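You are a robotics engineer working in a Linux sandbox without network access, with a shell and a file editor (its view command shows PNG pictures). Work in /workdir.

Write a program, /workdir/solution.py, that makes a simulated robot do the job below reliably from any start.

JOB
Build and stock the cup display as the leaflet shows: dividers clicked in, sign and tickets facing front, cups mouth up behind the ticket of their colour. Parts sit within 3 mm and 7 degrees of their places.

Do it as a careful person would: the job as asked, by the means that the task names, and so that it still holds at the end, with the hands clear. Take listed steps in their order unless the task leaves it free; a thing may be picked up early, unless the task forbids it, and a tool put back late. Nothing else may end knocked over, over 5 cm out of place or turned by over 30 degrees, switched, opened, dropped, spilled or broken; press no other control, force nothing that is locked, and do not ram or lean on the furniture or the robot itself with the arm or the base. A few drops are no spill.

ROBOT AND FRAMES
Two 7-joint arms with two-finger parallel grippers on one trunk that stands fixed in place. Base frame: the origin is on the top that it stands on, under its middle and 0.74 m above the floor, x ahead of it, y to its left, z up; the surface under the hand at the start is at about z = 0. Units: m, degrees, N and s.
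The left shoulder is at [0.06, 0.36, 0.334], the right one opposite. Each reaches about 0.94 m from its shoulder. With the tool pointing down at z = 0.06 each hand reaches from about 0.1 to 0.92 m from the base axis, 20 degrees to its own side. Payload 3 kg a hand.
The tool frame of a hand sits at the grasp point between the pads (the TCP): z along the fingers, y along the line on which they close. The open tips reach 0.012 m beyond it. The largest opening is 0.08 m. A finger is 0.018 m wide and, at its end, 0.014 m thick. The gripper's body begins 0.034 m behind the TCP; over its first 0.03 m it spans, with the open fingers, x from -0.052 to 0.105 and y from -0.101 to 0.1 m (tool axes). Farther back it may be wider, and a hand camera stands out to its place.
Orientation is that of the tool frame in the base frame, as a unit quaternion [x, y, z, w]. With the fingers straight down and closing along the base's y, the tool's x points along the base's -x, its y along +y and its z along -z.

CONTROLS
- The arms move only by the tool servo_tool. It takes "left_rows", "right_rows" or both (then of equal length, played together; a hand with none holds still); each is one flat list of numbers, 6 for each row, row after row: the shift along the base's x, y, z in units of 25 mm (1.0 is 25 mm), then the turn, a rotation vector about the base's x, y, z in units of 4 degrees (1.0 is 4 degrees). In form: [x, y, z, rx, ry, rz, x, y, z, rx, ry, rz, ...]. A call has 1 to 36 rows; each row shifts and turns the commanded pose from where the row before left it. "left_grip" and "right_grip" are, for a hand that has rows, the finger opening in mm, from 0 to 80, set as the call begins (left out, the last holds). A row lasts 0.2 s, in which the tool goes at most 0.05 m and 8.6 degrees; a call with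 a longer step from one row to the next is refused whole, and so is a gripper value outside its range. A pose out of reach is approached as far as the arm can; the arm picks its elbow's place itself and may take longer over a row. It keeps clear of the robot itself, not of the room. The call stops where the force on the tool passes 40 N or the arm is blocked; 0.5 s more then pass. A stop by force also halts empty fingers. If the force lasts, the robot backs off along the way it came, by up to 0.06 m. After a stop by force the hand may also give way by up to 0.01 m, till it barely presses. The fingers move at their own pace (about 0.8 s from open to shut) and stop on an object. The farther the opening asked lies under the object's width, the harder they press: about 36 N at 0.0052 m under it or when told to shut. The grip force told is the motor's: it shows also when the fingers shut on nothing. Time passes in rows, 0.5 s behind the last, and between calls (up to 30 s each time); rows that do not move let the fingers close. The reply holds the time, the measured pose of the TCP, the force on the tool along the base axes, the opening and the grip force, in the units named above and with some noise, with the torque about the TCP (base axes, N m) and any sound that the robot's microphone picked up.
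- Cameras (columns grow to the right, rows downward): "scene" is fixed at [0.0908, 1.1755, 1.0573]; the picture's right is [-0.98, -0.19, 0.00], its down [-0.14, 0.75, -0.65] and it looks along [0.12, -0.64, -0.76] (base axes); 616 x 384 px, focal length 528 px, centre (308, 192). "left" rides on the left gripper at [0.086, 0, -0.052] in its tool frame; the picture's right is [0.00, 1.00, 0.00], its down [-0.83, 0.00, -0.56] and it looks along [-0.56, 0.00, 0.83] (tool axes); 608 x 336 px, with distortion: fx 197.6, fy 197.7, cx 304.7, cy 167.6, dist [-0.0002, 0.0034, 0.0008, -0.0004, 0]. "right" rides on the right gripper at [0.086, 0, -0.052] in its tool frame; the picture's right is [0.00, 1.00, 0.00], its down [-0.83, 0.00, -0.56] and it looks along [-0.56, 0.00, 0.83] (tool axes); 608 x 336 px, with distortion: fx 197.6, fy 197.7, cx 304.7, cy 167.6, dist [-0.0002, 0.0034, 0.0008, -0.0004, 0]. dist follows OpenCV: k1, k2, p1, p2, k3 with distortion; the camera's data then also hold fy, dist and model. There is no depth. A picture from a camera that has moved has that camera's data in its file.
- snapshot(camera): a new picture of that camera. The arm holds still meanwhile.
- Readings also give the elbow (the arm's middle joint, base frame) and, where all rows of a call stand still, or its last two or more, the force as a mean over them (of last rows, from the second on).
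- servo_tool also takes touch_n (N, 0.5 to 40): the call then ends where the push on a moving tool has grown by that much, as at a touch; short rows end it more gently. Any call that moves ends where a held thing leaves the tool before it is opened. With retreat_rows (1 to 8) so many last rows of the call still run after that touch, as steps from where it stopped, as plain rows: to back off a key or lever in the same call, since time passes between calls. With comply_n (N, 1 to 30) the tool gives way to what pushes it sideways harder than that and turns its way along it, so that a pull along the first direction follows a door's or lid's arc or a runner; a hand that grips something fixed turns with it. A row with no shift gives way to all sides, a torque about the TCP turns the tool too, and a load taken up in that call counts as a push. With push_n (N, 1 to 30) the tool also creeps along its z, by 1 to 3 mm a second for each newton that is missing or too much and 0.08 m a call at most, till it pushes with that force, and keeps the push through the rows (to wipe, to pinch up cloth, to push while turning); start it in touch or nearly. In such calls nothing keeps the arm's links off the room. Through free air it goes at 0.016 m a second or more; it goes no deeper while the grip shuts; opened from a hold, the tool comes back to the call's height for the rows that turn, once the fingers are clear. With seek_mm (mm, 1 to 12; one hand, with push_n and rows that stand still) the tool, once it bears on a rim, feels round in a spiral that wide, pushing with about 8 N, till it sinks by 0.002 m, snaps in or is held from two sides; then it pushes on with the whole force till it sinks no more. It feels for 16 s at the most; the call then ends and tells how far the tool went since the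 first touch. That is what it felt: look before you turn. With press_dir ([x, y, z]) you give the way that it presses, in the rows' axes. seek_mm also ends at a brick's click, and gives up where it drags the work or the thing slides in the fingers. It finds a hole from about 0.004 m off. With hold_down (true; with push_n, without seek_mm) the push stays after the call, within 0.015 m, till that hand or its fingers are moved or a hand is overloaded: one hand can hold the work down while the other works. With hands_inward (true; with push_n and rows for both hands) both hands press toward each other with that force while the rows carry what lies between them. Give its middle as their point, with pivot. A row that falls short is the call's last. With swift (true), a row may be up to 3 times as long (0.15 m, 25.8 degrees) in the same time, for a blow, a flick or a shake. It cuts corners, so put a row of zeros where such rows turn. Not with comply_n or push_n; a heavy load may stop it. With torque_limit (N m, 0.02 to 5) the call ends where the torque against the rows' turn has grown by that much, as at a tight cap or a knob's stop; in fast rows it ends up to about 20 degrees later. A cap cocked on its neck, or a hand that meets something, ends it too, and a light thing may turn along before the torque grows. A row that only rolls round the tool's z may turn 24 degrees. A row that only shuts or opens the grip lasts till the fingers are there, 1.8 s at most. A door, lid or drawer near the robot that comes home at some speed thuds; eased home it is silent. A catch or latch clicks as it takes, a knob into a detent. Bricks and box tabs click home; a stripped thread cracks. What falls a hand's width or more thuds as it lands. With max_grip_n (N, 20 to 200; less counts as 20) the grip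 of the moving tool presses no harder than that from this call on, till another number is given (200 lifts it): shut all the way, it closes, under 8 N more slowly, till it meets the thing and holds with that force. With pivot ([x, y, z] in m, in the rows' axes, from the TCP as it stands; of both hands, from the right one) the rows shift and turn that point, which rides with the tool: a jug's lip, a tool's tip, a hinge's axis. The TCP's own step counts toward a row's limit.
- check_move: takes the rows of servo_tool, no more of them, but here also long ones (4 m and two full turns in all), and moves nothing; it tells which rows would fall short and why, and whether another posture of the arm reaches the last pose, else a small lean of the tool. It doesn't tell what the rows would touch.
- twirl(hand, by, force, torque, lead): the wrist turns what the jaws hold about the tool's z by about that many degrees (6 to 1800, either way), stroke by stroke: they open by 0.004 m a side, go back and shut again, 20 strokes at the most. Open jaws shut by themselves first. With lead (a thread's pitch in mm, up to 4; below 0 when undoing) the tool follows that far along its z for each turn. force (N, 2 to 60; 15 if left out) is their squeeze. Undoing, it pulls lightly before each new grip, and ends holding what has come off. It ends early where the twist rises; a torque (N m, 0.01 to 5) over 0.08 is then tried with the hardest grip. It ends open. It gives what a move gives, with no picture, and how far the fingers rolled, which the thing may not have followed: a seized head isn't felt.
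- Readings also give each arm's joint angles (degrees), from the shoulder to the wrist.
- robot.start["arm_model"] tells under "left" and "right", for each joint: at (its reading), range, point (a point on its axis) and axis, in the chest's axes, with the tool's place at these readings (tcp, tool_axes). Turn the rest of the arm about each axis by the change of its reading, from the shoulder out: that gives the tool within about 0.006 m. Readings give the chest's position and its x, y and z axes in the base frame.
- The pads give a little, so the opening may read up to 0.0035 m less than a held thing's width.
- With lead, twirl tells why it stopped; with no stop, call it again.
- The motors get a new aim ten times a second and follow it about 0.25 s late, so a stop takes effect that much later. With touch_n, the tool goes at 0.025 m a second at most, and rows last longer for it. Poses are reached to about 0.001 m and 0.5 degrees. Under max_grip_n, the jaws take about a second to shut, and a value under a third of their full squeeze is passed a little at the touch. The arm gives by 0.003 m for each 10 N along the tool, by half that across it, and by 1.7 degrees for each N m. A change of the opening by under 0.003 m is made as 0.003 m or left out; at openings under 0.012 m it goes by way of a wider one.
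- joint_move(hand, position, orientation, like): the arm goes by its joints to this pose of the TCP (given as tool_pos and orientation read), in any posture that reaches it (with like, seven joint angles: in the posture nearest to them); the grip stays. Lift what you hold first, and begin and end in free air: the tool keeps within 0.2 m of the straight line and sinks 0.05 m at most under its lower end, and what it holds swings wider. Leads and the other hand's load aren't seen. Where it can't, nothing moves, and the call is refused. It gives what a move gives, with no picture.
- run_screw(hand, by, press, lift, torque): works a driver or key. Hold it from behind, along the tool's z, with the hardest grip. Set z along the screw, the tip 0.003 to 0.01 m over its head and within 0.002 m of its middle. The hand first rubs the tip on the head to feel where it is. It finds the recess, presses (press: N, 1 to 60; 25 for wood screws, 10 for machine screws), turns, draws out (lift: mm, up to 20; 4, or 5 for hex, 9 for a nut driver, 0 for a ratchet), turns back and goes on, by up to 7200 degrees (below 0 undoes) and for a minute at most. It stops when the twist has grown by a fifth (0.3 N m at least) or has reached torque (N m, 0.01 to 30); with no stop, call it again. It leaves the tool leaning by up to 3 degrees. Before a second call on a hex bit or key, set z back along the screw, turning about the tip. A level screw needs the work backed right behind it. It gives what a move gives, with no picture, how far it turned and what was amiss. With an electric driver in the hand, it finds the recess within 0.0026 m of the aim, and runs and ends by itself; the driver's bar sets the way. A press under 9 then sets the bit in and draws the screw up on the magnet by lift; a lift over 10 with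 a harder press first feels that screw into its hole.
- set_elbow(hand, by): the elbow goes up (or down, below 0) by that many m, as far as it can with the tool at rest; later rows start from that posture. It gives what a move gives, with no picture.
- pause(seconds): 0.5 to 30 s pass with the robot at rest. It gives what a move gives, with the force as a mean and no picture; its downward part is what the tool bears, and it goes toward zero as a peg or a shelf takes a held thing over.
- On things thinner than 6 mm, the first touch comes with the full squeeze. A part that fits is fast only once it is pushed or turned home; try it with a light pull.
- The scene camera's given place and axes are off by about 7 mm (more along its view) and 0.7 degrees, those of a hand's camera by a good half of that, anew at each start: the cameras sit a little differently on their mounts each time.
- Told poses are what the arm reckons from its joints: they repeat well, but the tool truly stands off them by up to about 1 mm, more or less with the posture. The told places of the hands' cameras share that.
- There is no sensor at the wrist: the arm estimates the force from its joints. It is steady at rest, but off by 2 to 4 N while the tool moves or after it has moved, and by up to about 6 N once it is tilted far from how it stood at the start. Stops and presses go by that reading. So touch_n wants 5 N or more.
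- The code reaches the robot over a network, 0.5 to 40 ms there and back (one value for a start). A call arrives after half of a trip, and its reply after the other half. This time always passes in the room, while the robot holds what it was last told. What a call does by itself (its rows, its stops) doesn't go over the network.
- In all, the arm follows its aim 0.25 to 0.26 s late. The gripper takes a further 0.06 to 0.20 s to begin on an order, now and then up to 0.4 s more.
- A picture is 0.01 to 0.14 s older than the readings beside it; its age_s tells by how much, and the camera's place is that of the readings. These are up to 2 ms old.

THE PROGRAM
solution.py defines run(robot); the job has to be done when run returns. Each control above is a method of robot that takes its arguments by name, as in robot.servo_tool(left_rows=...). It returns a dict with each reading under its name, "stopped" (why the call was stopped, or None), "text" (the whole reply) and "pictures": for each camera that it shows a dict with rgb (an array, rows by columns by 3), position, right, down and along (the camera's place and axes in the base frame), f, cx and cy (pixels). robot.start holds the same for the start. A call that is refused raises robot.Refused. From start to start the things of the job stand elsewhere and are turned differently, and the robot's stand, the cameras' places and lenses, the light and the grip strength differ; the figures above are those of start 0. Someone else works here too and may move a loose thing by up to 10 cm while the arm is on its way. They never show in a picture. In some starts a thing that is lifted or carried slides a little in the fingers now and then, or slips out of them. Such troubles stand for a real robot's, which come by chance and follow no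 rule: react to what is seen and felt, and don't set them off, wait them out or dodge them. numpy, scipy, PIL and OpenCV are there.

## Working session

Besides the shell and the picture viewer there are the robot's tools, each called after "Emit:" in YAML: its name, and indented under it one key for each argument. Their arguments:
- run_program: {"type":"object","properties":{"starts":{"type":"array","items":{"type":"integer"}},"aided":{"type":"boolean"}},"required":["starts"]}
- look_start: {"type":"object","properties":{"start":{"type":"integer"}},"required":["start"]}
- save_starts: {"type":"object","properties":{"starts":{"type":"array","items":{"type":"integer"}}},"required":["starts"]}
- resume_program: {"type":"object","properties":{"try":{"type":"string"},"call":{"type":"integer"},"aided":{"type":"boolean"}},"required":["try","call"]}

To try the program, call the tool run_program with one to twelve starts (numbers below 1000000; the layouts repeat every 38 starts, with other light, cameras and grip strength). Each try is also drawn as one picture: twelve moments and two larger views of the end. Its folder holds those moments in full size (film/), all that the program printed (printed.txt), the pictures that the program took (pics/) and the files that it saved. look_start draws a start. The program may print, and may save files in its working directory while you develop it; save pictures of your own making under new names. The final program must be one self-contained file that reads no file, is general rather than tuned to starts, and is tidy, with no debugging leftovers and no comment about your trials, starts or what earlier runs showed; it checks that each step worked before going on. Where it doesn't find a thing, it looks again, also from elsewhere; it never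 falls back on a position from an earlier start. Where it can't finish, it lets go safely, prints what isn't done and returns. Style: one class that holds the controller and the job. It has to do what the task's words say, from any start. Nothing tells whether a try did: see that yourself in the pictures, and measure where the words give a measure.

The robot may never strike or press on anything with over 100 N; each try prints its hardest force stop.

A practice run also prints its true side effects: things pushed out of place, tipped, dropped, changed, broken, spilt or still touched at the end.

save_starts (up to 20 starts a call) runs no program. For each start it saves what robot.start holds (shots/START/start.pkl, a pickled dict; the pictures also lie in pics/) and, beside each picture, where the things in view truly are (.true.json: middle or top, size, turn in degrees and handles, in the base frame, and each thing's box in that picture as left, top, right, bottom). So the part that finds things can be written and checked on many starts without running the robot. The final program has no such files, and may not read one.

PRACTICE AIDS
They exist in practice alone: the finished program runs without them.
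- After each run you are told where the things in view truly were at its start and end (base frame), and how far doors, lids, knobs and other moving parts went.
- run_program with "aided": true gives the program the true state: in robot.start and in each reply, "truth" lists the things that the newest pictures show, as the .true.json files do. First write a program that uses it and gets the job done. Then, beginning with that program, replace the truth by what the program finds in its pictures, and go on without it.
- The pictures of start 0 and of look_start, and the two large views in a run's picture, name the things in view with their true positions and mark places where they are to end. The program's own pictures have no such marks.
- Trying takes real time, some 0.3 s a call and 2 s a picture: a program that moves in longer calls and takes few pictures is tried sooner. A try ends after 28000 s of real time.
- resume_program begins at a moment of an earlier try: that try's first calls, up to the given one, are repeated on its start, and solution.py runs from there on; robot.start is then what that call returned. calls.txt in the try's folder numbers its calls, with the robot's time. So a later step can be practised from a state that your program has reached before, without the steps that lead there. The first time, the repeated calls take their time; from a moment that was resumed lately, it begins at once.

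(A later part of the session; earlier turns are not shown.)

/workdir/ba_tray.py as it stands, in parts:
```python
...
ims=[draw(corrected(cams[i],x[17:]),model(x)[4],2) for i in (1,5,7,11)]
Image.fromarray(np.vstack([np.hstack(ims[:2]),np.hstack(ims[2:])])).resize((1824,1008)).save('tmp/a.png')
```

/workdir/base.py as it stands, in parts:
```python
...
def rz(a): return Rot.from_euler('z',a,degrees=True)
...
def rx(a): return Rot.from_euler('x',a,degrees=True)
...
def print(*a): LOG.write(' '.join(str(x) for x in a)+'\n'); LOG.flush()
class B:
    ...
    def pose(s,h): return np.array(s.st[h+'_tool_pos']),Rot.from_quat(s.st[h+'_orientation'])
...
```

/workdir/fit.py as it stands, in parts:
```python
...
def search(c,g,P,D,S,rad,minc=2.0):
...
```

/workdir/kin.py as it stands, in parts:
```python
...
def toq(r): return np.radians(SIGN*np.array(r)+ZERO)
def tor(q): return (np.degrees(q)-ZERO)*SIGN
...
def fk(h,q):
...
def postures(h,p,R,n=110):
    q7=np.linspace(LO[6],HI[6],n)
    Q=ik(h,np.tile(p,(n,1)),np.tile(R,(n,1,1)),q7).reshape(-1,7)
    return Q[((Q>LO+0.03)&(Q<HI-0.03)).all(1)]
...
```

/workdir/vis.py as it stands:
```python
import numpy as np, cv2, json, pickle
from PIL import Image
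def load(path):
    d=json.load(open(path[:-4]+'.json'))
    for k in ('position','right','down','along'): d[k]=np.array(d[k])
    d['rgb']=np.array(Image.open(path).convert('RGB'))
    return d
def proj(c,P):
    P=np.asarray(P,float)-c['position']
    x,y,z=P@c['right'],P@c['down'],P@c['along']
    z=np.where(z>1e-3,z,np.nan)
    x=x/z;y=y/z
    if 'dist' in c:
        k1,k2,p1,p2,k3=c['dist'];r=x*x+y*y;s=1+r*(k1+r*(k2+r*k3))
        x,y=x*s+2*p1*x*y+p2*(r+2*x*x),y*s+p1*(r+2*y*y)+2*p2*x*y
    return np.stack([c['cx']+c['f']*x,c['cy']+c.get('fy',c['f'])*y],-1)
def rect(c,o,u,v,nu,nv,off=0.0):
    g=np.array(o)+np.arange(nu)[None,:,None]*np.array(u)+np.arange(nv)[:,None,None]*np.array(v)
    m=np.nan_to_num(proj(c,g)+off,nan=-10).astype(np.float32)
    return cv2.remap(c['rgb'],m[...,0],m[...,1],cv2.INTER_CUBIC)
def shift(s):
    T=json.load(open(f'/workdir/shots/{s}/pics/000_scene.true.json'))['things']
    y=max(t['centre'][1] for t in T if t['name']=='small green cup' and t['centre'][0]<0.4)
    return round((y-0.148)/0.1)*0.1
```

View /workdir/start0/pics/000_scene.png

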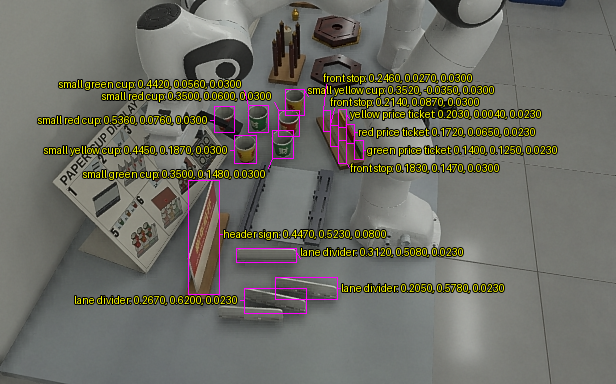

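```bash
cd /workdir; cat tab.py; python3 tab.py | cut -c1-330 | head -80
```

```text
import json,sys
for s in range(38):
    T={}
    for c in ['scene','left','right']:
        for t in json.load(open(f'shots/{s}/pics/000_{c}.true.json'))['things']:
            T[(t['name'],tuple(t['centre']))]=t
    print('--',s)
    short=lambda n:n.replace('small ','').replace('lane ','').replace('price ','').replace('header ','').replace('front ','')
    out=[]
    for k in sorted(T):
        t=T[k]
        out.append(f"{short(t['name'])}{[int(round(x*1000)) for x in t['centre']]}y{t['yaw']:.0f}"+(f"t{t['tilt']}" if t['tilt']>2 else ''))
    print('; '.join(out).replace(', ',','))
-- 0
stop[183,147,30]y-62; stop[214,87,30]y-62; stop[246,27,30]y-62; green ticket[140,125,23]y-62; sign[447,523,80]y-86; divider[205,578,23]y-91; divider[267,620,23]y-93; divider[312,508,23]y-80; red ticket[172,65,23]y-62; green cup[350,148,30]y-40; green cup[442,56,30]y-76; red cup[350,60,30]y-90; red cup[536,76,30]y-97; yellow cup[
-- 1
stop[159,107,30]y-58; stop[196,50,30]y-58; stop[232,-8,30]y-58; green ticket[119,81,23]y-58; sign[429,627,80]y-78; divider[221,487,23]y-90; divider[266,600,4]y86t96; divider[288,541,23]y-89; red ticket[155,24,23]y-58; green cup[350,148,30]y-40; green cup[512,117,30]y-55; red cup[350,60,30]y-90; red cup[554,11,30]y-121; yellow cu
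-- 2
stop[165,1,30]y-96; stop[172,68,30]y-96; stop[179,136,30]y-96; green ticket[132,141,23]y-96; sign[434,598,80]y-97; divider[192,504,23]y-72; divider[302,617,23]y-98; divider[307,571,23]y-87; red ticket[124,73,23]y-96; green cup[318,145,30]y-37; green cup[460,19,30]y-76; red cup[336,57,30]y-87; red cup[562,87,30]y-109; yellow cup[
-- 3
stop[134,-211,30]y-127; stop[174,-156,30]y-127; stop[215,-101,30]y-127; green ticket[176,-73,23]y-127; sign[454,430,80]y-74; divider[262,294,4]y-88t96; divider[275,359,23]y-90; divider[298,389,23]y-92; red ticket[136,-127,23]y-127; green cup[348,-52,30]y-43; green cup[446,-130,30]y-92; red cup[350,-140,30]y-90; red cup[521,-243,
-- 4
stop[239,-226,30]y-86; stop[244,-293,30]y-86; stop[249,-361,30]y-86; green ticket[191,-229,23]y-86; sign[429,266,80]y-96; divider[256,201,23]y-90; divider[274,172,23]y-89; divider[308,137,23]y-86; red ticket[196,-297,23]y-86; green cup[347,-203,30]y-37; green cup[442,-290,30]y-65; red cup[350,-290,30]y-90; red cup[491,-394,30]y-
-- 5
stop[186,-227,30]y-94; stop[190,-159,30]y-94; stop[194,-91,30]y-94; green ticket[146,-88,23]y-94; sign[406,435,80]y-91; divider[253,406,23]y-82; divider[271,359,23]y-98; divider[291,300,23]y-79; red ticket[142,-156,23]y-94; green cup[350,-52,30]y-40; green cup[524,-126,30]y-95; red cup[350,-140,30]y-90; red cup[441,-258,30]y-81;
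-- 6
stop[227,-400,30]y-92; stop[230,-332,30]y-92; stop[232,-264,30]y-92; green ticket[184,-263,23]y-92; sign[462,217,80]y-101; divider[284,85,23]y-92; divider[301,214,23]y-96; divider[307,152,4]y97t96; red ticket[182,-331,23]y-92; green cup[327,-249,30]y-41; green cup[445,-332,30]y-64; red cup[350,-340,30]y-90; red cup[445,-442,30]y
-- 7
stop[219,-307,30]y-102; stop[234,-240,30]y-102; stop[248,-174,30]y-102; green ticket[201,-164,23]y-102; sign[466,223,80]y-98; divider[221,195,23]y-78; divider[228,375,23]y-97; divider[246,316,23]y-86; divider[306,262,23]y-95; red ticket[187,-230,23]y-102; green cup[360,-136,30]y93; green cup[440,-242,30]y-88; red cup[325,-231,30
-- 8
stop[143,83,30]y-123; stop[180,140,30]y-123; stop[217,197,30]y-123; green ticket[176,223,23]y-123; sign[418,728,80]y-78; divider[175,609,23]y-73; divider[207,661,23]y-88; divider[229,711,23]y-103; red ticket[139,166,23]y-123; green cup[350,248,30]y-40; green cup[486,188,30]y-77; red cup[346,159,30]y-96; red cup[476,38,30]y-104; 
-- 9
stop[175,-52,30]y-59; stop[210,-110,30]y-59; stop[245,-169,30]y-59; green ticket[134,-77,23]y-59; sign[435,440,80]y-105; divider[260,352,23]y-99; divider[272,294,23]y-82; divider[275,410,23]y-93; red ticket[169,-135,23]y-59; green cup[350,-52,30]y-40; green cup[446,-146,30]y-86; red cup[365,-141,30]y-87; red cup[544,-174,30]y-14
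-- 10
stop[232,237,30]y-88; stop[234,169,30]y-88; stop[237,101,30]y-88; green ticket[184,235,23]y-88; sign[487,619,80]y-95; divider[193,628,23]y-92; divider[297,594,23]y-87; divider[355,647,23]y-88; red ticket[186,167,23]y-88; green cup[350,248,30]y-40; green cup[475,256,30]y-74; red cup[353,160,30]y-93; red cup[439,55,30]y-98; yellow
-- 11
stop[130,21,30]y-95; stop[136,89,30]y-95; stop[142,156,30]y-95; green ticket[94,161,23]y-95; sign[482,486,80]y-83; divider[152,469,23]y-89; divider[250,584,23]y-110; divider[276,410,23]y-85; divider[313,482,23]y-74; red ticket[88,93,23]y-95; green cup[348,16,30]y-37; green cup[432,-96,30]y-82; red cup[249,38,30]y-74; red cup[558
-- 12
stop[233,-307,30]y-95; stop[239,-240,30]y-95; stop[246,-172,30]y-95; green ticket[198,-167,23]y-95; sign[426,320,80]y-101; divider[258,202,23]y-65; divider[275,258,23]y-90; divider[292,297,4]y-85t96; red ticket[192,-235,23]y-95; green cup[337,-150,30]y-38; green cup[436,-225,30]y-86; red cup[314,-240,30]y-93; red cup[458,-336,30
-- 13
cup display leaflet[615,124,133]y-93; green ticket[198,-171,23]y-83; sign[455,213,80]y-90; divider[170,221,23]y-88; divider[232,306,23]y-76; divider[269,395,23]y-116; divider[340,210,23]y-122; lantern post[389,-478,79]y90; lantern post[441,-530,79]y90; lantern post[441,-478,79]y90; green cup[350,-152,30]y-40; green cup[546,-198,
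-- 14
stop[176,-190,30]y-97; stop[184,-123,30]y-97; stop[192,-55,30]y-97; green ticket[145,-49,23]y-97; sign[512,379,80]y-80; divider[277,311,23]y-106; divider[310,418,23]y-85; divider[317,377,23]y-89; red ticket[136,-117,23]y-97; green cup[350,-52,30]y-40; green cup[450,-157,30]y-68; red cup[350,-140,30]y-90; red cup[452,-254,30]y-10
-- 15
stop[126,108,30]y-123; stop[162,165,30]y-123; stop[199,222,30]y-123; green ticket[159,248,23]y-123; sign[481,538,80]y-71; divider[175,757,23]y-103; divider[262,705,23]y-92; divider[274,603,23]y-105; divider[326,665,23]y-96; red ticket[122,191,23]y-123; green cup[328,238,30]y85; green cup[438,188,30]y-55; red cup[350,160,30]y-90;
-- 16
stop[155,107,30]y-58; stop[191,50,30]y-58; stop[227,-8,30]y-58; green ticket[114,82,23]y-58; sign[422,639,80]y-109; divider[241,608,23]y-84; divider[248,562,23]y-94; divider[266,492,23]y-99; red ticket[150,24,23]y-58; green cup[350,148,30]y-40; green cup[436,33,30]y-66; red cup[350,60,30]y-90; red cup[527,22,30]y-85; yellow cup[
-- 17
stop[131,-62,30]y-76; stop[148,-128,30]y-76; stop[164,-194,30]y-76; green ticket[84,-74,23]y-76; sign[431,400,80]y-71; divider[245,297,23]y-88; divider[250,353,23]y-74; divider[266,408,23]y-96; red ticket[101,-140,23]y-76; green cup[350,-52,30]y-40; green cup[448,-111,30]y-69; red cup[251,-50,30]y-77; red cup[439,-236,30]y-94; y
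-- 18
stop[136,144,30]y-74; stop[154,79,30]y-74; stop[172,13,30]y-74; green ticket[89,131,23]y-74; sign[501,466,80]y-93; divider[261,502,23]y-74; divider[349,553,23]y-87; divider[408,657,23]y-109; red ticket[108,66,23]y-74; green cup[350,148,30]y-40; green cup[492,37,30]y-50; red cup[350,61,30]y-93; red cup[450,-69,30]y-90; yellow cup
-- 19
stop[185,-198,30]y-118; stop[216,-138,30]y-118; stop[248,-78,30]y-118; green ticket[206,-56,23]y-118; sign[442,426,80]y-81; divider[221,325,4]y87t96; divider[256,416,23]y-95; divider[268,372,23]y-91; red ticket[174,-116,23]y-118; green cup[350,-52,30]y-40; green cup[448,-112,30]y-84; red cup[356,-142,30]y-94; red cup[451,-233,30
-- 20
stop[171,-37,30]y-125; stop[210,19,30]y-125; stop[249,74,30]y-125; green ticket[210,102,23]y-125; sign[448,555,80]y-93; divider[218,500,23]y-80; divider[241,555,23]y-99; divider[259,619,23]y-90; red ticket[171,46,23]y-125; green cup[350,148,30]y-40; green cup[560,127,30]y-56; red cup[356,58,30]y-88; red cup[537,19,30]y-103; yell
-- 21
stop[168,-126,30]y-108; stop[190,-61,30]y-108; stop[211,3,30]y-108; green ticket[166,18,23]y-108; sign[431,539,80]y-107; divider[214,455,23]y-89; divider[264,403,23]y-110; divider[278,509,23]y-92; red ticket[144,-46,23]y-108; green cup[350,48,30]y-40; green cup[444,-57,30]y-91; red cup[350,-40,30]y-90; red cup[551,-81,30]y-83; y
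-- 22
stop[168,112,30]y-75; stop[185,46,30]y-75; stop[203,-19,30]y-75; green ticket[121,99,23]y-75; sign[438,634,80]y-80; divider[198,618,23]y-96; divider[284,497,23]y-82; divider[287,555,23]y-87; red ticket[139,34,23]y-75; green cup[357,145,30]y-41; green cup[448,57,30]y-4; red cup[343,56,30]y-93; red cup[554,93,30]y-172; yellow cup[
-- 23
stop[159,141,30]y-66; stop[186,79,30]y-66; stop[214,17,30]y-66; green ticket[115,122,23]y-66; sign[470,508,80]y-89; divider[201,497,23]y-84; divider[323,606,23]y-100; divider[324,557,23]y-96; red ticket[143,59,23]y-66; green cup[350,148,30]y-40; green cup[459,160,30]y75; red cup[338,62,30]y-91; red cup[455,-35,30]y-113; yellow c
-- 24
stop[162,130,30]y-84; stop[169,63,30]y-84; stop[176,-5,30]y-84; green ticket[115,125,23]y-84; sign[443,627,80]y-75; divider[267,564,23]y-85; divider[287,511,23]y-73; divider[288,609,23]y-87; red ticket[122,58,23]y-84; green cup[350,148,30]y-40; green cup[434,48,30]y-66; red cup[350,60,30]y-90; red cup[537,-10,30]y-122; yellow cu
-- 25
stop[192,92,30]y-94; stop[197,159,30]y-94; stop[203,227,30]y-94; green ticket[155,231,23]y-94; sign[414,741,80]y-87; divider[219,616,23]y-82; divider[253,696,23]y-88; divider[300,661,23]y-90; red ticket[149,163,23]y-94; green cup[350,248,30]y-40; green cup[477,181,30]y-71; red cup[334,160,30]y-84; red cup[450,55,30]y-113; yellow
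-- 26
stop[153,146,30]y-73; stop[173,81,30]y-73; stop[192,16,30]y-73; green ticket[107,132,23]y-73; sign[461,483,80]y-90; divider[229,613,23]y-95; divider[241,570,23]y-90; divider[282,507,23]y-83; red ticket[127,67,23]y-73; green cup[350,148,30]y-40; green cup[434,32,30]y-74; red cup[350,60,30]y-90; red cup[551,31,30]y-138; yellow cup
-- 27
stop[236,-420,30]y-102; stop[250,-354,30]y-102; stop[265,-287,30]y-102; green ticket[218,-277,23]y-102; sign[396,222,80]y-90; divider[184,174,23]y-88; divider[279,303,4]y-85t96; lantern post[441,-578,79]y90; red ticket[203,-344,23]y-102; green cup[350,-252,30]y-40; green cup[442,-340,30]y-65; red cup[350,-340,30]y-90; red cup[51
-- 28
stop[235,-443,30]y-94; stop[239,-375,30]y-94; stop[244,-308,30]y-94; green ticket[196,-305,23]y-94; sign[425,208,80]y-86; divider[178,204,23]y-89; divider[210,98,23]y-98; divider[296,150,23]y-93; red ticket[192,-372,23]y-94; green cup[350,-252,30]y-40; green cup[517,-340,30]y-59; red cup[350,-340,30]y-90; red cup[521,-431,30]y-7
-- 29
stop[222,-267,30]y-77; stop[238,-333,30]y-77; stop[253,-399,30]y-77; green ticket[176,-278,23]y-77; sign[441,198,80]y-101; divider[182,113,23]y-84; divider[233,205,23]y-94; divider[288,162,23]y-89; red ticket[191,-344,23]y-77; green cup[350,-252,30]y-40; green cup[514,-339,30]y-64; red cup[350,-340,30]y-90; red cup[427,-461,30]y
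-- 30
stop[244,-14,30]y-79; green ticket[171,110,23]y-79; holder[456,509,9]y-90; sign[454,509,80]y-90; divider[140,505,23]y-71; divider[196,660,23]y-95; divider[267,596,23]y-105; divider[302,511,23]y-83; red ticket[184,43,23]y-79; green cup[350,148,30]y-40; green cup[470,28,30]y-62; red cup[346,61,30]y-90; red cup[569,28,30]y-145; yel
-- 31
stop[155,127,30]y-71; stop[177,63,30]y-71; stop[199,-1,30]y-71; green ticket[110,112,23]y-71; sign[404,651,80]y-87; divider[220,509,23]y-93; divider[260,564,23]y-80; divider[267,608,23]y-94; red ticket[132,48,23]y-71; green cup[350,148,30]y-40; green cup[463,63,30]y-77; red cup[350,60,30]y-90; red cup[555,17,30]y-122; yellow cup
-- 32
stop[156,69,30]y-89; stop[157,1,30]y-89; green ticket[108,68,23]y-89; sign[455,491,80]y-97; divider[216,449,23]y-97; divider[240,572,23]y-91; divider[251,406,23]y-84; divider[294,516,4]y84t96; red ticket[109,0,23]y-89; green cup[350,48,30]y-40; green cup[444,-6,30]y-69; red cup[311,-41,30]y-83; red cup[455,-150,30]y-146; yellow 
-- 33
stop[205,-173,30]y-76; stop[221,-240,30]y-76; stop[237,-306,30]y-76; green ticket[159,-185,23]y-76; sign[406,295,80]y-91; divider[209,191,23]y-75; divider[260,301,23]y-88; divider[284,253,23]y-98; red ticket[175,-251,23]y-76; green cup[350,-152,30]y-40; green cup[495,-255,30]y-52; red cup[350,-240,30]y-90; red cup[491,-354,30]y-
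-- 34
stop[158,222,30]y-70; stop[181,158,30]y-70; stop[205,94,30]y-70; green ticket[113,205,23]y-70; sign[470,568,80]y-94; divider[174,665,23]y-95; divider[182,591,23]y-85; divider[345,676,23]y-89; red ticket[136,141,23]y-70; green cup[350,248,30]y-40; green cup[489,240,30]y151; red cup[348,162,30]y-89; red cup[455,52,30]y-145; yellow
-- 35
stop[254,-187,30]y-84; stop[261,-254,30]y-84; stop[269,-322,30]y-84; sign[510,280,80]y-106; divider[274,219,23]y-99; divider[284,262,23]y-88; divider[321,383,23]y-80; divider[333,309,23]y-101; red ticket[214,-259,23]y-84; green cup[350,-152,30]y-40; green cup[442,-240,30]y-65; red cup[350,-240,30]y-90; red cup[448,-370,30]y-103;
-- 36
stop[231,-175,30]y-85; stop[237,-243,30]y-85; stop[243,-311,30]y-85; green ticket[183,-180,23]y-85; sign[445,332,80]y-87; divider[168,178,23]y-89; divider[224,255,23]y-71; divider[295,318,23]y-88; red ticket[189,-247,23]y-85; green cup[350,-152,30]y-40; green cup[458,-212,30]y-67; red cup[350,-240,30]y-90; red cup[464,-334,30]y-
-- 37
stop[241,-313,30]y-93; stop[245,-245,30]y-93; stop[248,-177,30]y-93; green ticket[200,-174,23]y-93; sign[447,322,80]y-112; divider[200,198,23]y-82; divider[273,314,23]y-85; divider[281,258,23]y-106; red ticket[197,-242,23]y-93; green cup[335,-152,30]y-43; green cup[446,-263,30]y-67; red cup[350,-240,30]y-90; red cup[454,-359,30]
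```

```bash
cd /workdir; ls runs/008_start4/pics/*.png; cat runs/008_start4/log.txt | cut -c1-250 | head -20; cat mont.py
```

```text
runs/008_start4/pics/000_left.png
runs/008_start4/pics/000_right.png
runs/008_start4/pics/000_scene.png
runs/008_start4/pics/003_right.png
runs/008_start4/pics/006_right.png
runs/008_start4/pics/008_right.png
runs/008_start4/pics/010_right.png
runs/008_start4/pics/017_scene.png
runs/008_start4/pics/023_scene.png
 [ 32. -20.   1. 140.   1.  60.  33.] dq [-2.3 -0.2  2.1  0.2  0.9 -0.1 -0.7] dt 1.9
 l [419.7 120.6 330.2] e [-0.3  0.6  0.2] [-0.1 -0.1  0.1] F [2 1 0] w 80.0  
 [   5.  -27.   10.  153.   66.   60. -114.] dq [-0.4 -0.1  0.3  0.   0.1  0.1 -0.1] dt 3.0
 r [ 419.7 -139.7  329.8] e [-0.3  0.3 -0.2] [ 0. -0.  0.] F [-1 -1 -1] w 80.0  
 l [419.9  99.8 329.9] e [-0.1 -0.2 -0.1] [ 0.2 -0.   0.2] F [0 2 2] w 80.0  
 l [420.   99.7 329.7] e [ 0.  -0.3 -0.3] [  0.1  -0.  -53.7] F [3 3 2] w 80.0  ["left hand out of reach, approached as far as the arm can: row 6 (row 6: the arm would meet the robot's body; short by 0.0 m and 7.0 degrees)"]
 l [420.   99.7 329.7] e [ 0.  -0.3 -0.3] [   0.1    0.1 -143.7] F [2 3 2] w 10.5  ["left hand out of reach, approached as far as the arm can: row 1 (row 1: the arm would meet the robot's body; short by 0.0 m and 8.0 degrees)"]
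(array([0.42  , 0.0997, 0.3297]), Rotation.from_matrix(array([[ 0.59137933, -0.806393  ,  0.00090403],
                            [-0.806393  , -0.59137733,  0.00178406],
                            [-0.00090403, -0.00178406, -0.999998  ]])))
 [  7. -34.   2. 148.   1.  65.   8.] dq [-0.4  0.1  0.4 -0.1  0.1  0.  -0.1] dt 3.3
 l [420.2 300.2 350.1] e [0.2 0.2 0.1] [0.1 0.  0. ] F [2 2 3] w 10.5  
 [  8. -25.   1. 149.   1.  56.   8.] dq [-0.6 -0.   0.7  0.1  0.1 -0.1  0.1] dt 3.6
 r [ 450.2 -299.6  300.1] e [0.2 0.4 0.1] [-0.1 -0.2 -0.1] F [-2  1 -1] w 80.0  
[[ -77.   17.  111.  166.  141.  -26. -203.]
 [ 103.  -17.  -69.  166.  141.  -26. -203.]
 [ -75.   19.  110.  166.  137.  -27. -198.]
 [ 105.  -19.  -70.  166.  137.  -27. -198.]
 [ -73.   22.  109.  167.  132.  -29. -192.]
 [ 107.  -22.  -71.  167.  132.  -29. -192.]
import sys
from PIL import Image, ImageDraw
# mont.py out cols scale rot files...  (file:x0,y0,x1,y1 crops)
out,cols,sc,rot=sys.argv[1],int(sys.argv[2]),float(sys.argv[3]),int(sys.argv[4])
ims=[]
for f in sys.argv[5:]:
    c=None
    if ':' in f: f,c=f.split(':'); c=[int(x) for x in c.split(',')]
    im=Image.open(f).convert('RGB')
    if c: im=im.crop(c)
    if rot: im=im.rotate(rot,expand=True)
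    im=im.resize((int(im.width*sc),int(im.height*sc)),Image.BICUBIC)
    ImageDraw.Draw(im).text((3,3),f.split('/')[-1][:-4],fill=(255,255,0))
    ims.append(im)
w=max(i.width for i in ims);h=max(i.height for i in ims)
o=Image.new('RGB',(w*cols,h*((len(ims)+cols-1)//cols)))
for k,i in enumerate(ims): o.paste(i,((k%cols)*w,(k//cols)*h))
o.save(out)
```

```bash
cd /workdir; cat > tmp/handm.py <<'E'
import sys; sys.path.insert(0,'/workdir')
from vis import *
from scipy.spatial.transform import Rotation as Rot
DOWN=Rot.from_quat([0,1,0,0])
ims=[]
for f,p,yaw in (('003',[.4197,.1206,.3302],0),('006',[.4199,.0998,.3299],90)):
    c=load(f'runs/008_start4/pics/{f}_right.png')
    R=(Rot.from_euler('z',yaw,degrees=True)*DOWN)
    # plane through the TCP, facing the camera; horizontal = base x
    s=0.0006;n=520;m=460
    o=np.array(p)+[-n/2*s,0,0.24]
    im=rect(c,o,[s,0,0],[0,0,-s],n,m)
    im=np.clip(im*1.4,0,255).astype(np.uint8).copy()
    for k in range(-14,15,2):
        x=int(n/2+k*0.01/s); cv2.line(im,(x,0),(x,m),(255,0,0) if k==0 else (0,160,255),1) if k%4==0 else None
        cv2.putText(im,str(k*10),(x-10,12),0,0.3,(255,255,0))
    for k in range(-2,25,2):
        y=int((0.24-k*0.01)/s); cv2.line(im,(0,y),(12,y),(255,255,0),1); cv2.putText(im,str(k*10),(14,y+3),0,0.3,(255,255,0))
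    ims.append(im); print(c['position'],R.apply([1,0,0]).round(2))
Image.fromarray(np.hstack(ims)).save('tmp/a.png')
E
python3 tmp/handm.py
```

```text
[ 0.4202 -0.2337  0.2968] [-1.  0.  0.]
[ 0.4202 -0.2338  0.2968] [-0. -1.  0.]
```

View /workdir/tmp/a.png

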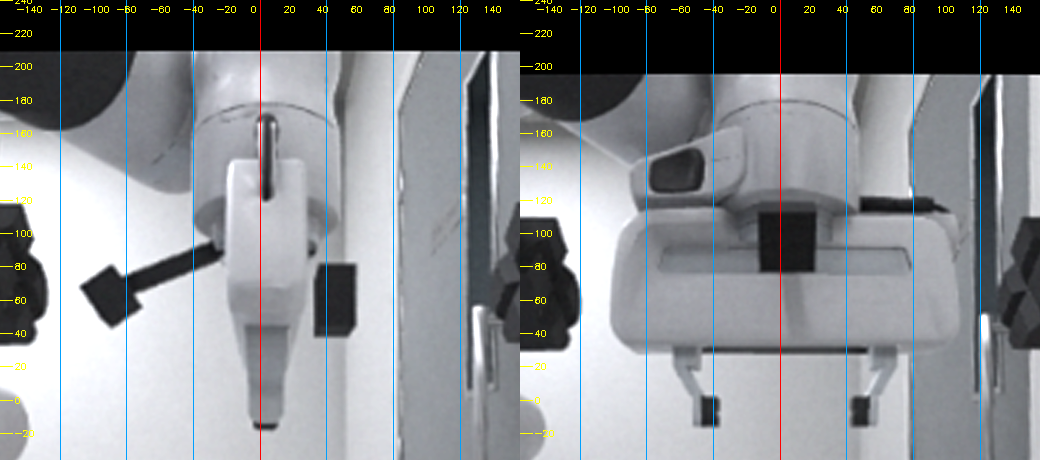

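```bash
cd /workdir
python3 mont.py tmp/a.png 4 0.62 0 $(for s in 1 3 6 8 11 13 17 21 27 30 32 35; do echo shots/$s/pics/000_scene.png; done)
```

```text
(no output)
```

View /workdir/tmp/a.png

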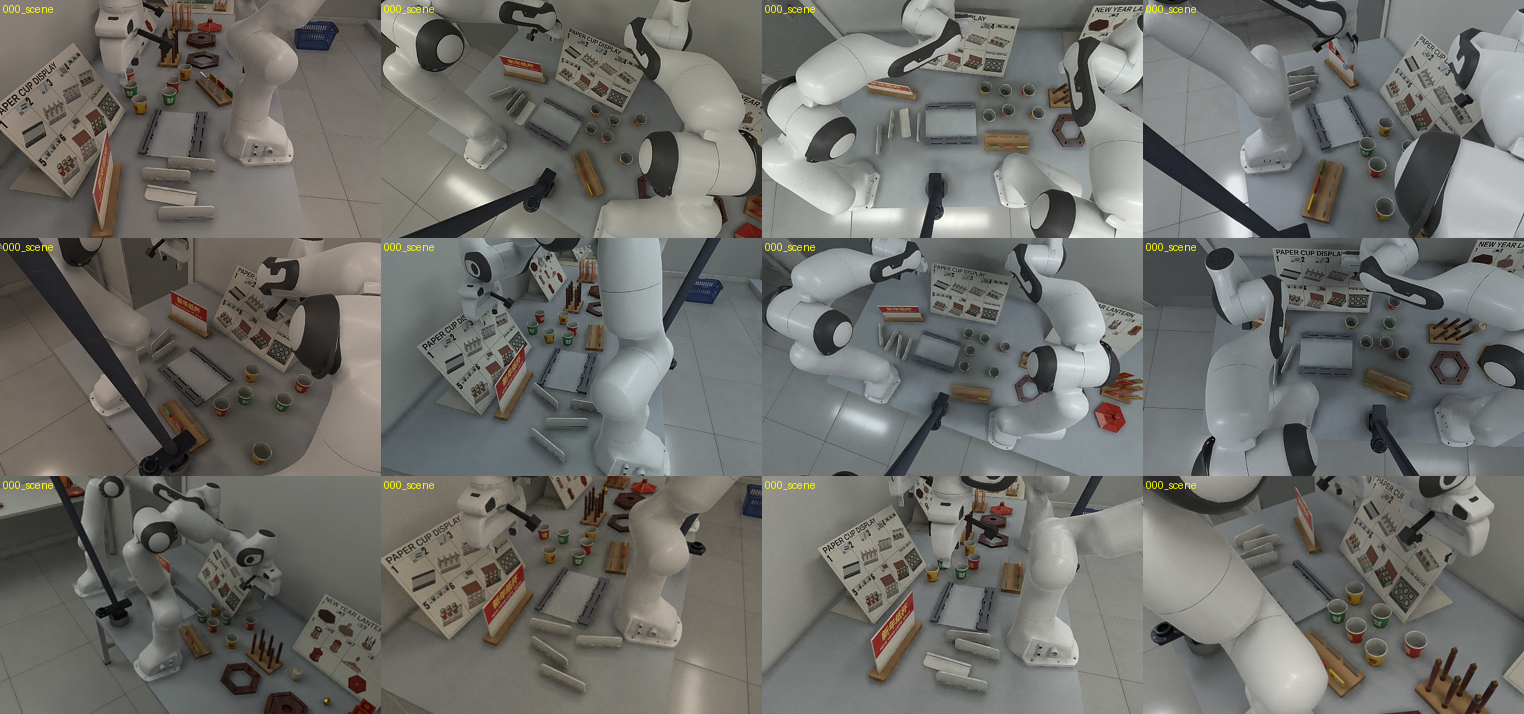

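```bash
cd /workdir; cat > ex5.py <<'E'
import re
def jm(b,h,q,tag=''):
    R,p=fk(h,q);R=Rot.from_matrix(R[0,-1]);p=p[0,-1];t=b.st['time_s']
    try: b.st=b.r.joint_move(hand=h,position=p.tolist(),orientation=R.as_quat().tolist(),like=tor(q).tolist())
    except b.r.Refused as e: print(tag,'REFUSED',tor(q).round(),e);return False
    b.cmd[h]=(p,R);return True
def near(h,p,R,like):
    Q=postures(h,np.array(p),R.as_matrix(),330);return Q[np.abs(Q-toq(like)).sum(1).argmin()]
def probe(b,h,p,R,d):
    p0,R0=b.pose(h);p=np.array(p)
    rows=list((p+[0,0,0.08]-p0)/.025)+list((R*R0.inv()).as_rotvec(degrees=True)/4)+[0,0,-0.08/.025,0,0,0]+(list(np.array(d)/34/.025)+[0,0,0])*34
    t=b.r.check_move(**{h+'_rows':[float(x) for x in rows]})['text']
    m=re.search(r'row (\d+): ([^;)]*)',t)
    if not m: return 'ok',t[:100]
    k=int(m.group(1))-2
    return (1000*(p+np.array(d)*max(k,0)/34)).round(),k,m.group(2)[:40]
def run(robot):
    b=B(robot);now=lambda h:b.st[h+'_joint angles']
    jm(b,'left',toq([0,-25,0,110,0,90,0]));print(b.pose('left')[0])
    for yaw in (90,0,180):
      if not jm(b,'right',near('right',[0.25,0.2,0.25],rz(yaw)*DOWN,[60,20,0,100,0,60,60-yaw])): continue
      print('yaw',yaw,now('right'))
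      for tilt in ((0,25,50) if yaw==90 else (0,)):
        for y in (0.27,0.30,0.33,0.36,0.39,0.42):
            print(yaw,tilt,y,*probe(b,'right',[0.25 if yaw!=180 else 0.22,y,0.035],rx(tilt)*rz(yaw)*DOWN,[-0.068,0,0]))
    for yaw in (90,180):
      jm(b,'right',near('right',[0.25,0.0,0.25],rz(yaw)*DOWN,[60,0,0,130,0,60,60-yaw]))
      for tilt in ((0,25,50) if yaw==90 else (0,)):
        for y in (-0.09,-0.06,-0.03,0,0.05):
            print('mast',yaw,tilt,y,*probe(b,'right',[0.22 if yaw==90 else 0.18,y,0.035],rx(tilt)*rz(yaw)*DOWN,[-0.136,0,0]))
    print(b.r.check_move(right_rows=[-8,0,-8,0,0,0])['text'])
E
cat base.py kin.py ex5.py > solution.py
```

```text
(no output)
```

Emit:
run_program:
  starts: [4]
  aided: true

```text
start 4: the program ran to its end; ended at 18 s after 57 calls; force stops 0; side effects: none; picture: runs/009_start4/film.png
truly, at the start (base frame, m): front stop middle [0.239, -0.226, 0.03], turned -86.0 degrees; red price ticket middle [0.196, -0.297, 0.023], turned -86.0 degrees; small red cup middle [0.35, -0.29, 0.03], turned -90.0 degrees; small red cup middle [0.491, -0.394, 0.03], turned -87.0 degrees; front stop middle [0.244, -0.293, 0.03], turned -86.0 degrees; yellow price ticket middle [0.201, -0.365, 0.023], turned -86.0 degrees; small yellow cup middle [0.358, -0.396, 0.03], turned -70.0 degrees; small yellow cup middle [0.45, -0.177, 0.03], turned -83.0 degrees; front stop middle [0.249, -0.361, 0.03], turned -86.0 degrees; green price ticket middle [0.191, -0.229, 0.023], turned -86.0 degrees; small green cup middle [0.347, -0.203, 0.03], turned -37.0 degrees; small green cup middle [0.442, -0.29, 0.03], turned -65.0 degrees; header sign middle [0.429, 0.266, 0.08], turned -96.0 degrees; lane divider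 middle [0.274, 0.172, 0.023], turned -89.0 degrees; lane divider middle [0.256, 0.201, 0.023], turned -90.0 degrees; lane divider middle [0.308, 0.137, 0.023], turned -86.0 degrees
truly, at the end (base frame, m): front stop middle [0.239, -0.226, 0.03], turned -86.0 degrees; red price ticket middle [0.196, -0.297, 0.023], turned -86.0 degrees; small red cup middle [0.35, -0.29, 0.03], turned -90.0 degrees; small red cup middle [0.491, -0.394, 0.03], turned -87.0 degrees; front stop middle [0.244, -0.293, 0.03], turned -86.0 degrees; yellow price ticket middle [0.201, -0.365, 0.023], turned -86.0 degrees; small yellow cup middle [0.358, -0.396, 0.03], turned -70.0 degrees; small yellow cup middle [0.45, -0.177, 0.03], turned -83.0 degrees; front stop middle [0.249, -0.361, 0.03], turned -86.0 degrees; green price ticket middle [0.191, -0.229, 0.023], turned -86.0 degrees; small green cup middle [0.347, -0.203, 0.03], turned -37.0 degrees; small green cup middle [0.442, -0.29, 0.03], turned -65.0 degrees; header sign middle [0.429, 0.266, 0.08], turned -96.0 degrees; lane divider middle [0.274, 0.172, 0.023], turned -89.0 degrees; lane divider middle [0.256, 0.201, 0.023], turned -90.0 degrees; lane divider middle [0.308, 0.137, 0.023], turned -86.0 degrees
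```

```bash
cd /workdir; cut -c1-200 runs/009_start4/log.txt
```

```text
[0.4819 0.3602 0.5727]
yaw 90 [68.2, 12.4, 3.3, 114.9, -0.9, 52.9, -18.1]
90 0 0.27 [230. 270.  35.] 10 the arm would meet the robot's body
90 0 0.3 [250. 300.  35.] 0 the arm would meet the robot's body
90 0 0.33 [250. 330.  35.] -1 the arm would meet the robot's body
90 0 0.36 [250. 360.  35.] -1 the arm would meet the robot's body
90 0 0.39 [250. 390.  35.] -1 the arm would meet the robot's body
90 0 0.42 [250. 420.  35.] -1 the arm would meet the other arm
90 25 0.27 [200. 270.  35.] 25 the arm would meet the robot's body
90 25 0.3 [238. 300.  35.] 6 the arm would meet the robot's body
90 25 0.33 [250. 330.  35.] 0 the arm would meet the robot's body
90 25 0.36 [250. 360.  35.] -1 the arm would meet the robot's body
90 25 0.39 [250. 390.  35.] -1 the arm would meet the robot's body
90 25 0.42 [250. 420.  35.] -1 the arm would meet the robot's body
90 50 0.27 [184. 270.  35.] 33 the arm would meet the robot's body
90 50 0.3 [220. 300.  35.] 15 the arm would meet the robot's body
90 50 0.33 [244. 330.  35.] 3 the arm would meet the robot's body
90 50 0.36 [250. 360.  35.] -1 the arm would meet the robot's body
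90 50 0.39 [250. 390.  35.] -1 the arm would meet the robot's body
90 50 0.42 [250. 420.  35.] -1 the arm would meet the robot's body
yaw 0 [73.9, 12.4, -2.7, 115.1, 0.8, 52.6, 70.8]
0 0 0.27 [236. 270.  35.] 7 the arm would meet the robot's body
0 0 0.3 [250. 300.  35.] 0 the arm would meet the robot's body
0 0 0.33 [250. 330.  35.] 0 the arm would meet the robot's body
0 0 0.36 [250. 360.  35.] 0 the arm would meet the robot's body
0 0 0.39 [250. 390.  35.] 0 the arm would meet the robot's body
0 0 0.42 [250. 420.  35.] -1 the arm would meet the other arm
yaw 180 [67.8, 12.4, 3.6, 115.0, -1.0, 52.8, -107.8]
180 0 0.27 [190. 270.  35.] 15 the arm would meet the robot's body
180 0 0.3 [202. 300.  35.] 9 the arm would meet the robot's body
180 0 0.33 [210. 330.  35.] 5 the arm would meet the robot's body
180 0 0.36 [220. 360.  35.] -1 the arm would meet the other arm
180 0 0.39 [220. 390.  35.] -1 the arm would meet the other arm
180 0 0.42 [220. 420.  35.] -1 the arm would meet the other arm
mast 90 0 -0.09 ok every row is in reach
mast 90 0 -0.06 ok every row is in reach
mast 90 0 -0.03 [124. -30.  35.] 24 the arm would meet the robot's body
mast 90 0 0 [132.   0.  35.] 22 the arm would meet the robot's body
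mast 90 0 0.05 [96. 50. 35.] 31 the arm would meet the robot's body
mast 90 25 -0.09 ok every row is in reach
mast 90 25 -0.06 ok every row is in reach
mast 90 25 -0.03 [100. -30.  35.] 30 the arm would meet the robot's body
mast 90 25 0 [128.   0.  35.] 23 the arm would meet the robot's body
mast 90 25 0.05 [128.  50.  35.] 23 the arm would meet the robot's body
mast 90 50 -0.09 [148. -90.  35.] 18 the arm would meet the robot's body
mast 90 50 -0.06 [104. -60.  35.] 29 the arm would meet the robot's body
mast 90 50 -0.03 [116. -30.  35.] 26 joint 5 at its end (1 is at the shoulder
mast 90 50 0 [128.   0.  35.] 23 the arm would meet the robot's body
mast 90 50 0.05 [144.  50.  35.] 19 the arm would meet the robot's body
mast 180 0 -0.09 [ 48. -90.  35.] 33 the arm would meet the robot's body
mast 180 0 -0.06 [ 60. -60.  35.] 30 the arm would meet the robot's body
mast 180 0 -0.03 [ 76. -30.  35.] 26 the arm would meet the robot's body
mast 180 0 0 [80.  0. 35.] 25 the arm would meet the robot's body
mast 180 0 0.05 [60. 50. 35.] 30 the arm would meet the robot's body
right hand would fall short: row 1 (row 1: the arm would meet the robot's body; short by 0.026 m and 0.0 degrees; no clear posture reaches the last pose from here)
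```

```bash
cd /workdir
ls runs/005_start19/pics/*.png | xargs -n1 basename | tr '\n' ' '; python3 mont.py tmp/a.png 2 1.25 180 runs/005_start19/pics/{003_left,009_left,041_right,045_right}.png 2>&1 | tail -1
```

```text
000_left.png 000_right.png 000_scene.png 003_left.png 005_left.png 008_left.png 010_left.png 012_left.png 016_left.png 018_left.png 020_left.png 025_left.png 030_left.png 032_left.png 035_left.png 041_right.png 043_right.png 047_right.png 051_right.png 053_right.png 055_right.png 060_right.png 063_right.png 067_right.png 070_right.png FileNotFoundError: [Errno 2] No such file or directory: 'runs/005_start19/pics/009_left.png'
```

```bash
cd /workdir; python3 mont.py tmp/a.png 2 1.25 180 runs/005_start19/pics/{003_left,010_left,041_right,047_right}.png 2>&1 | tail -1
```

```text
(no output)
```

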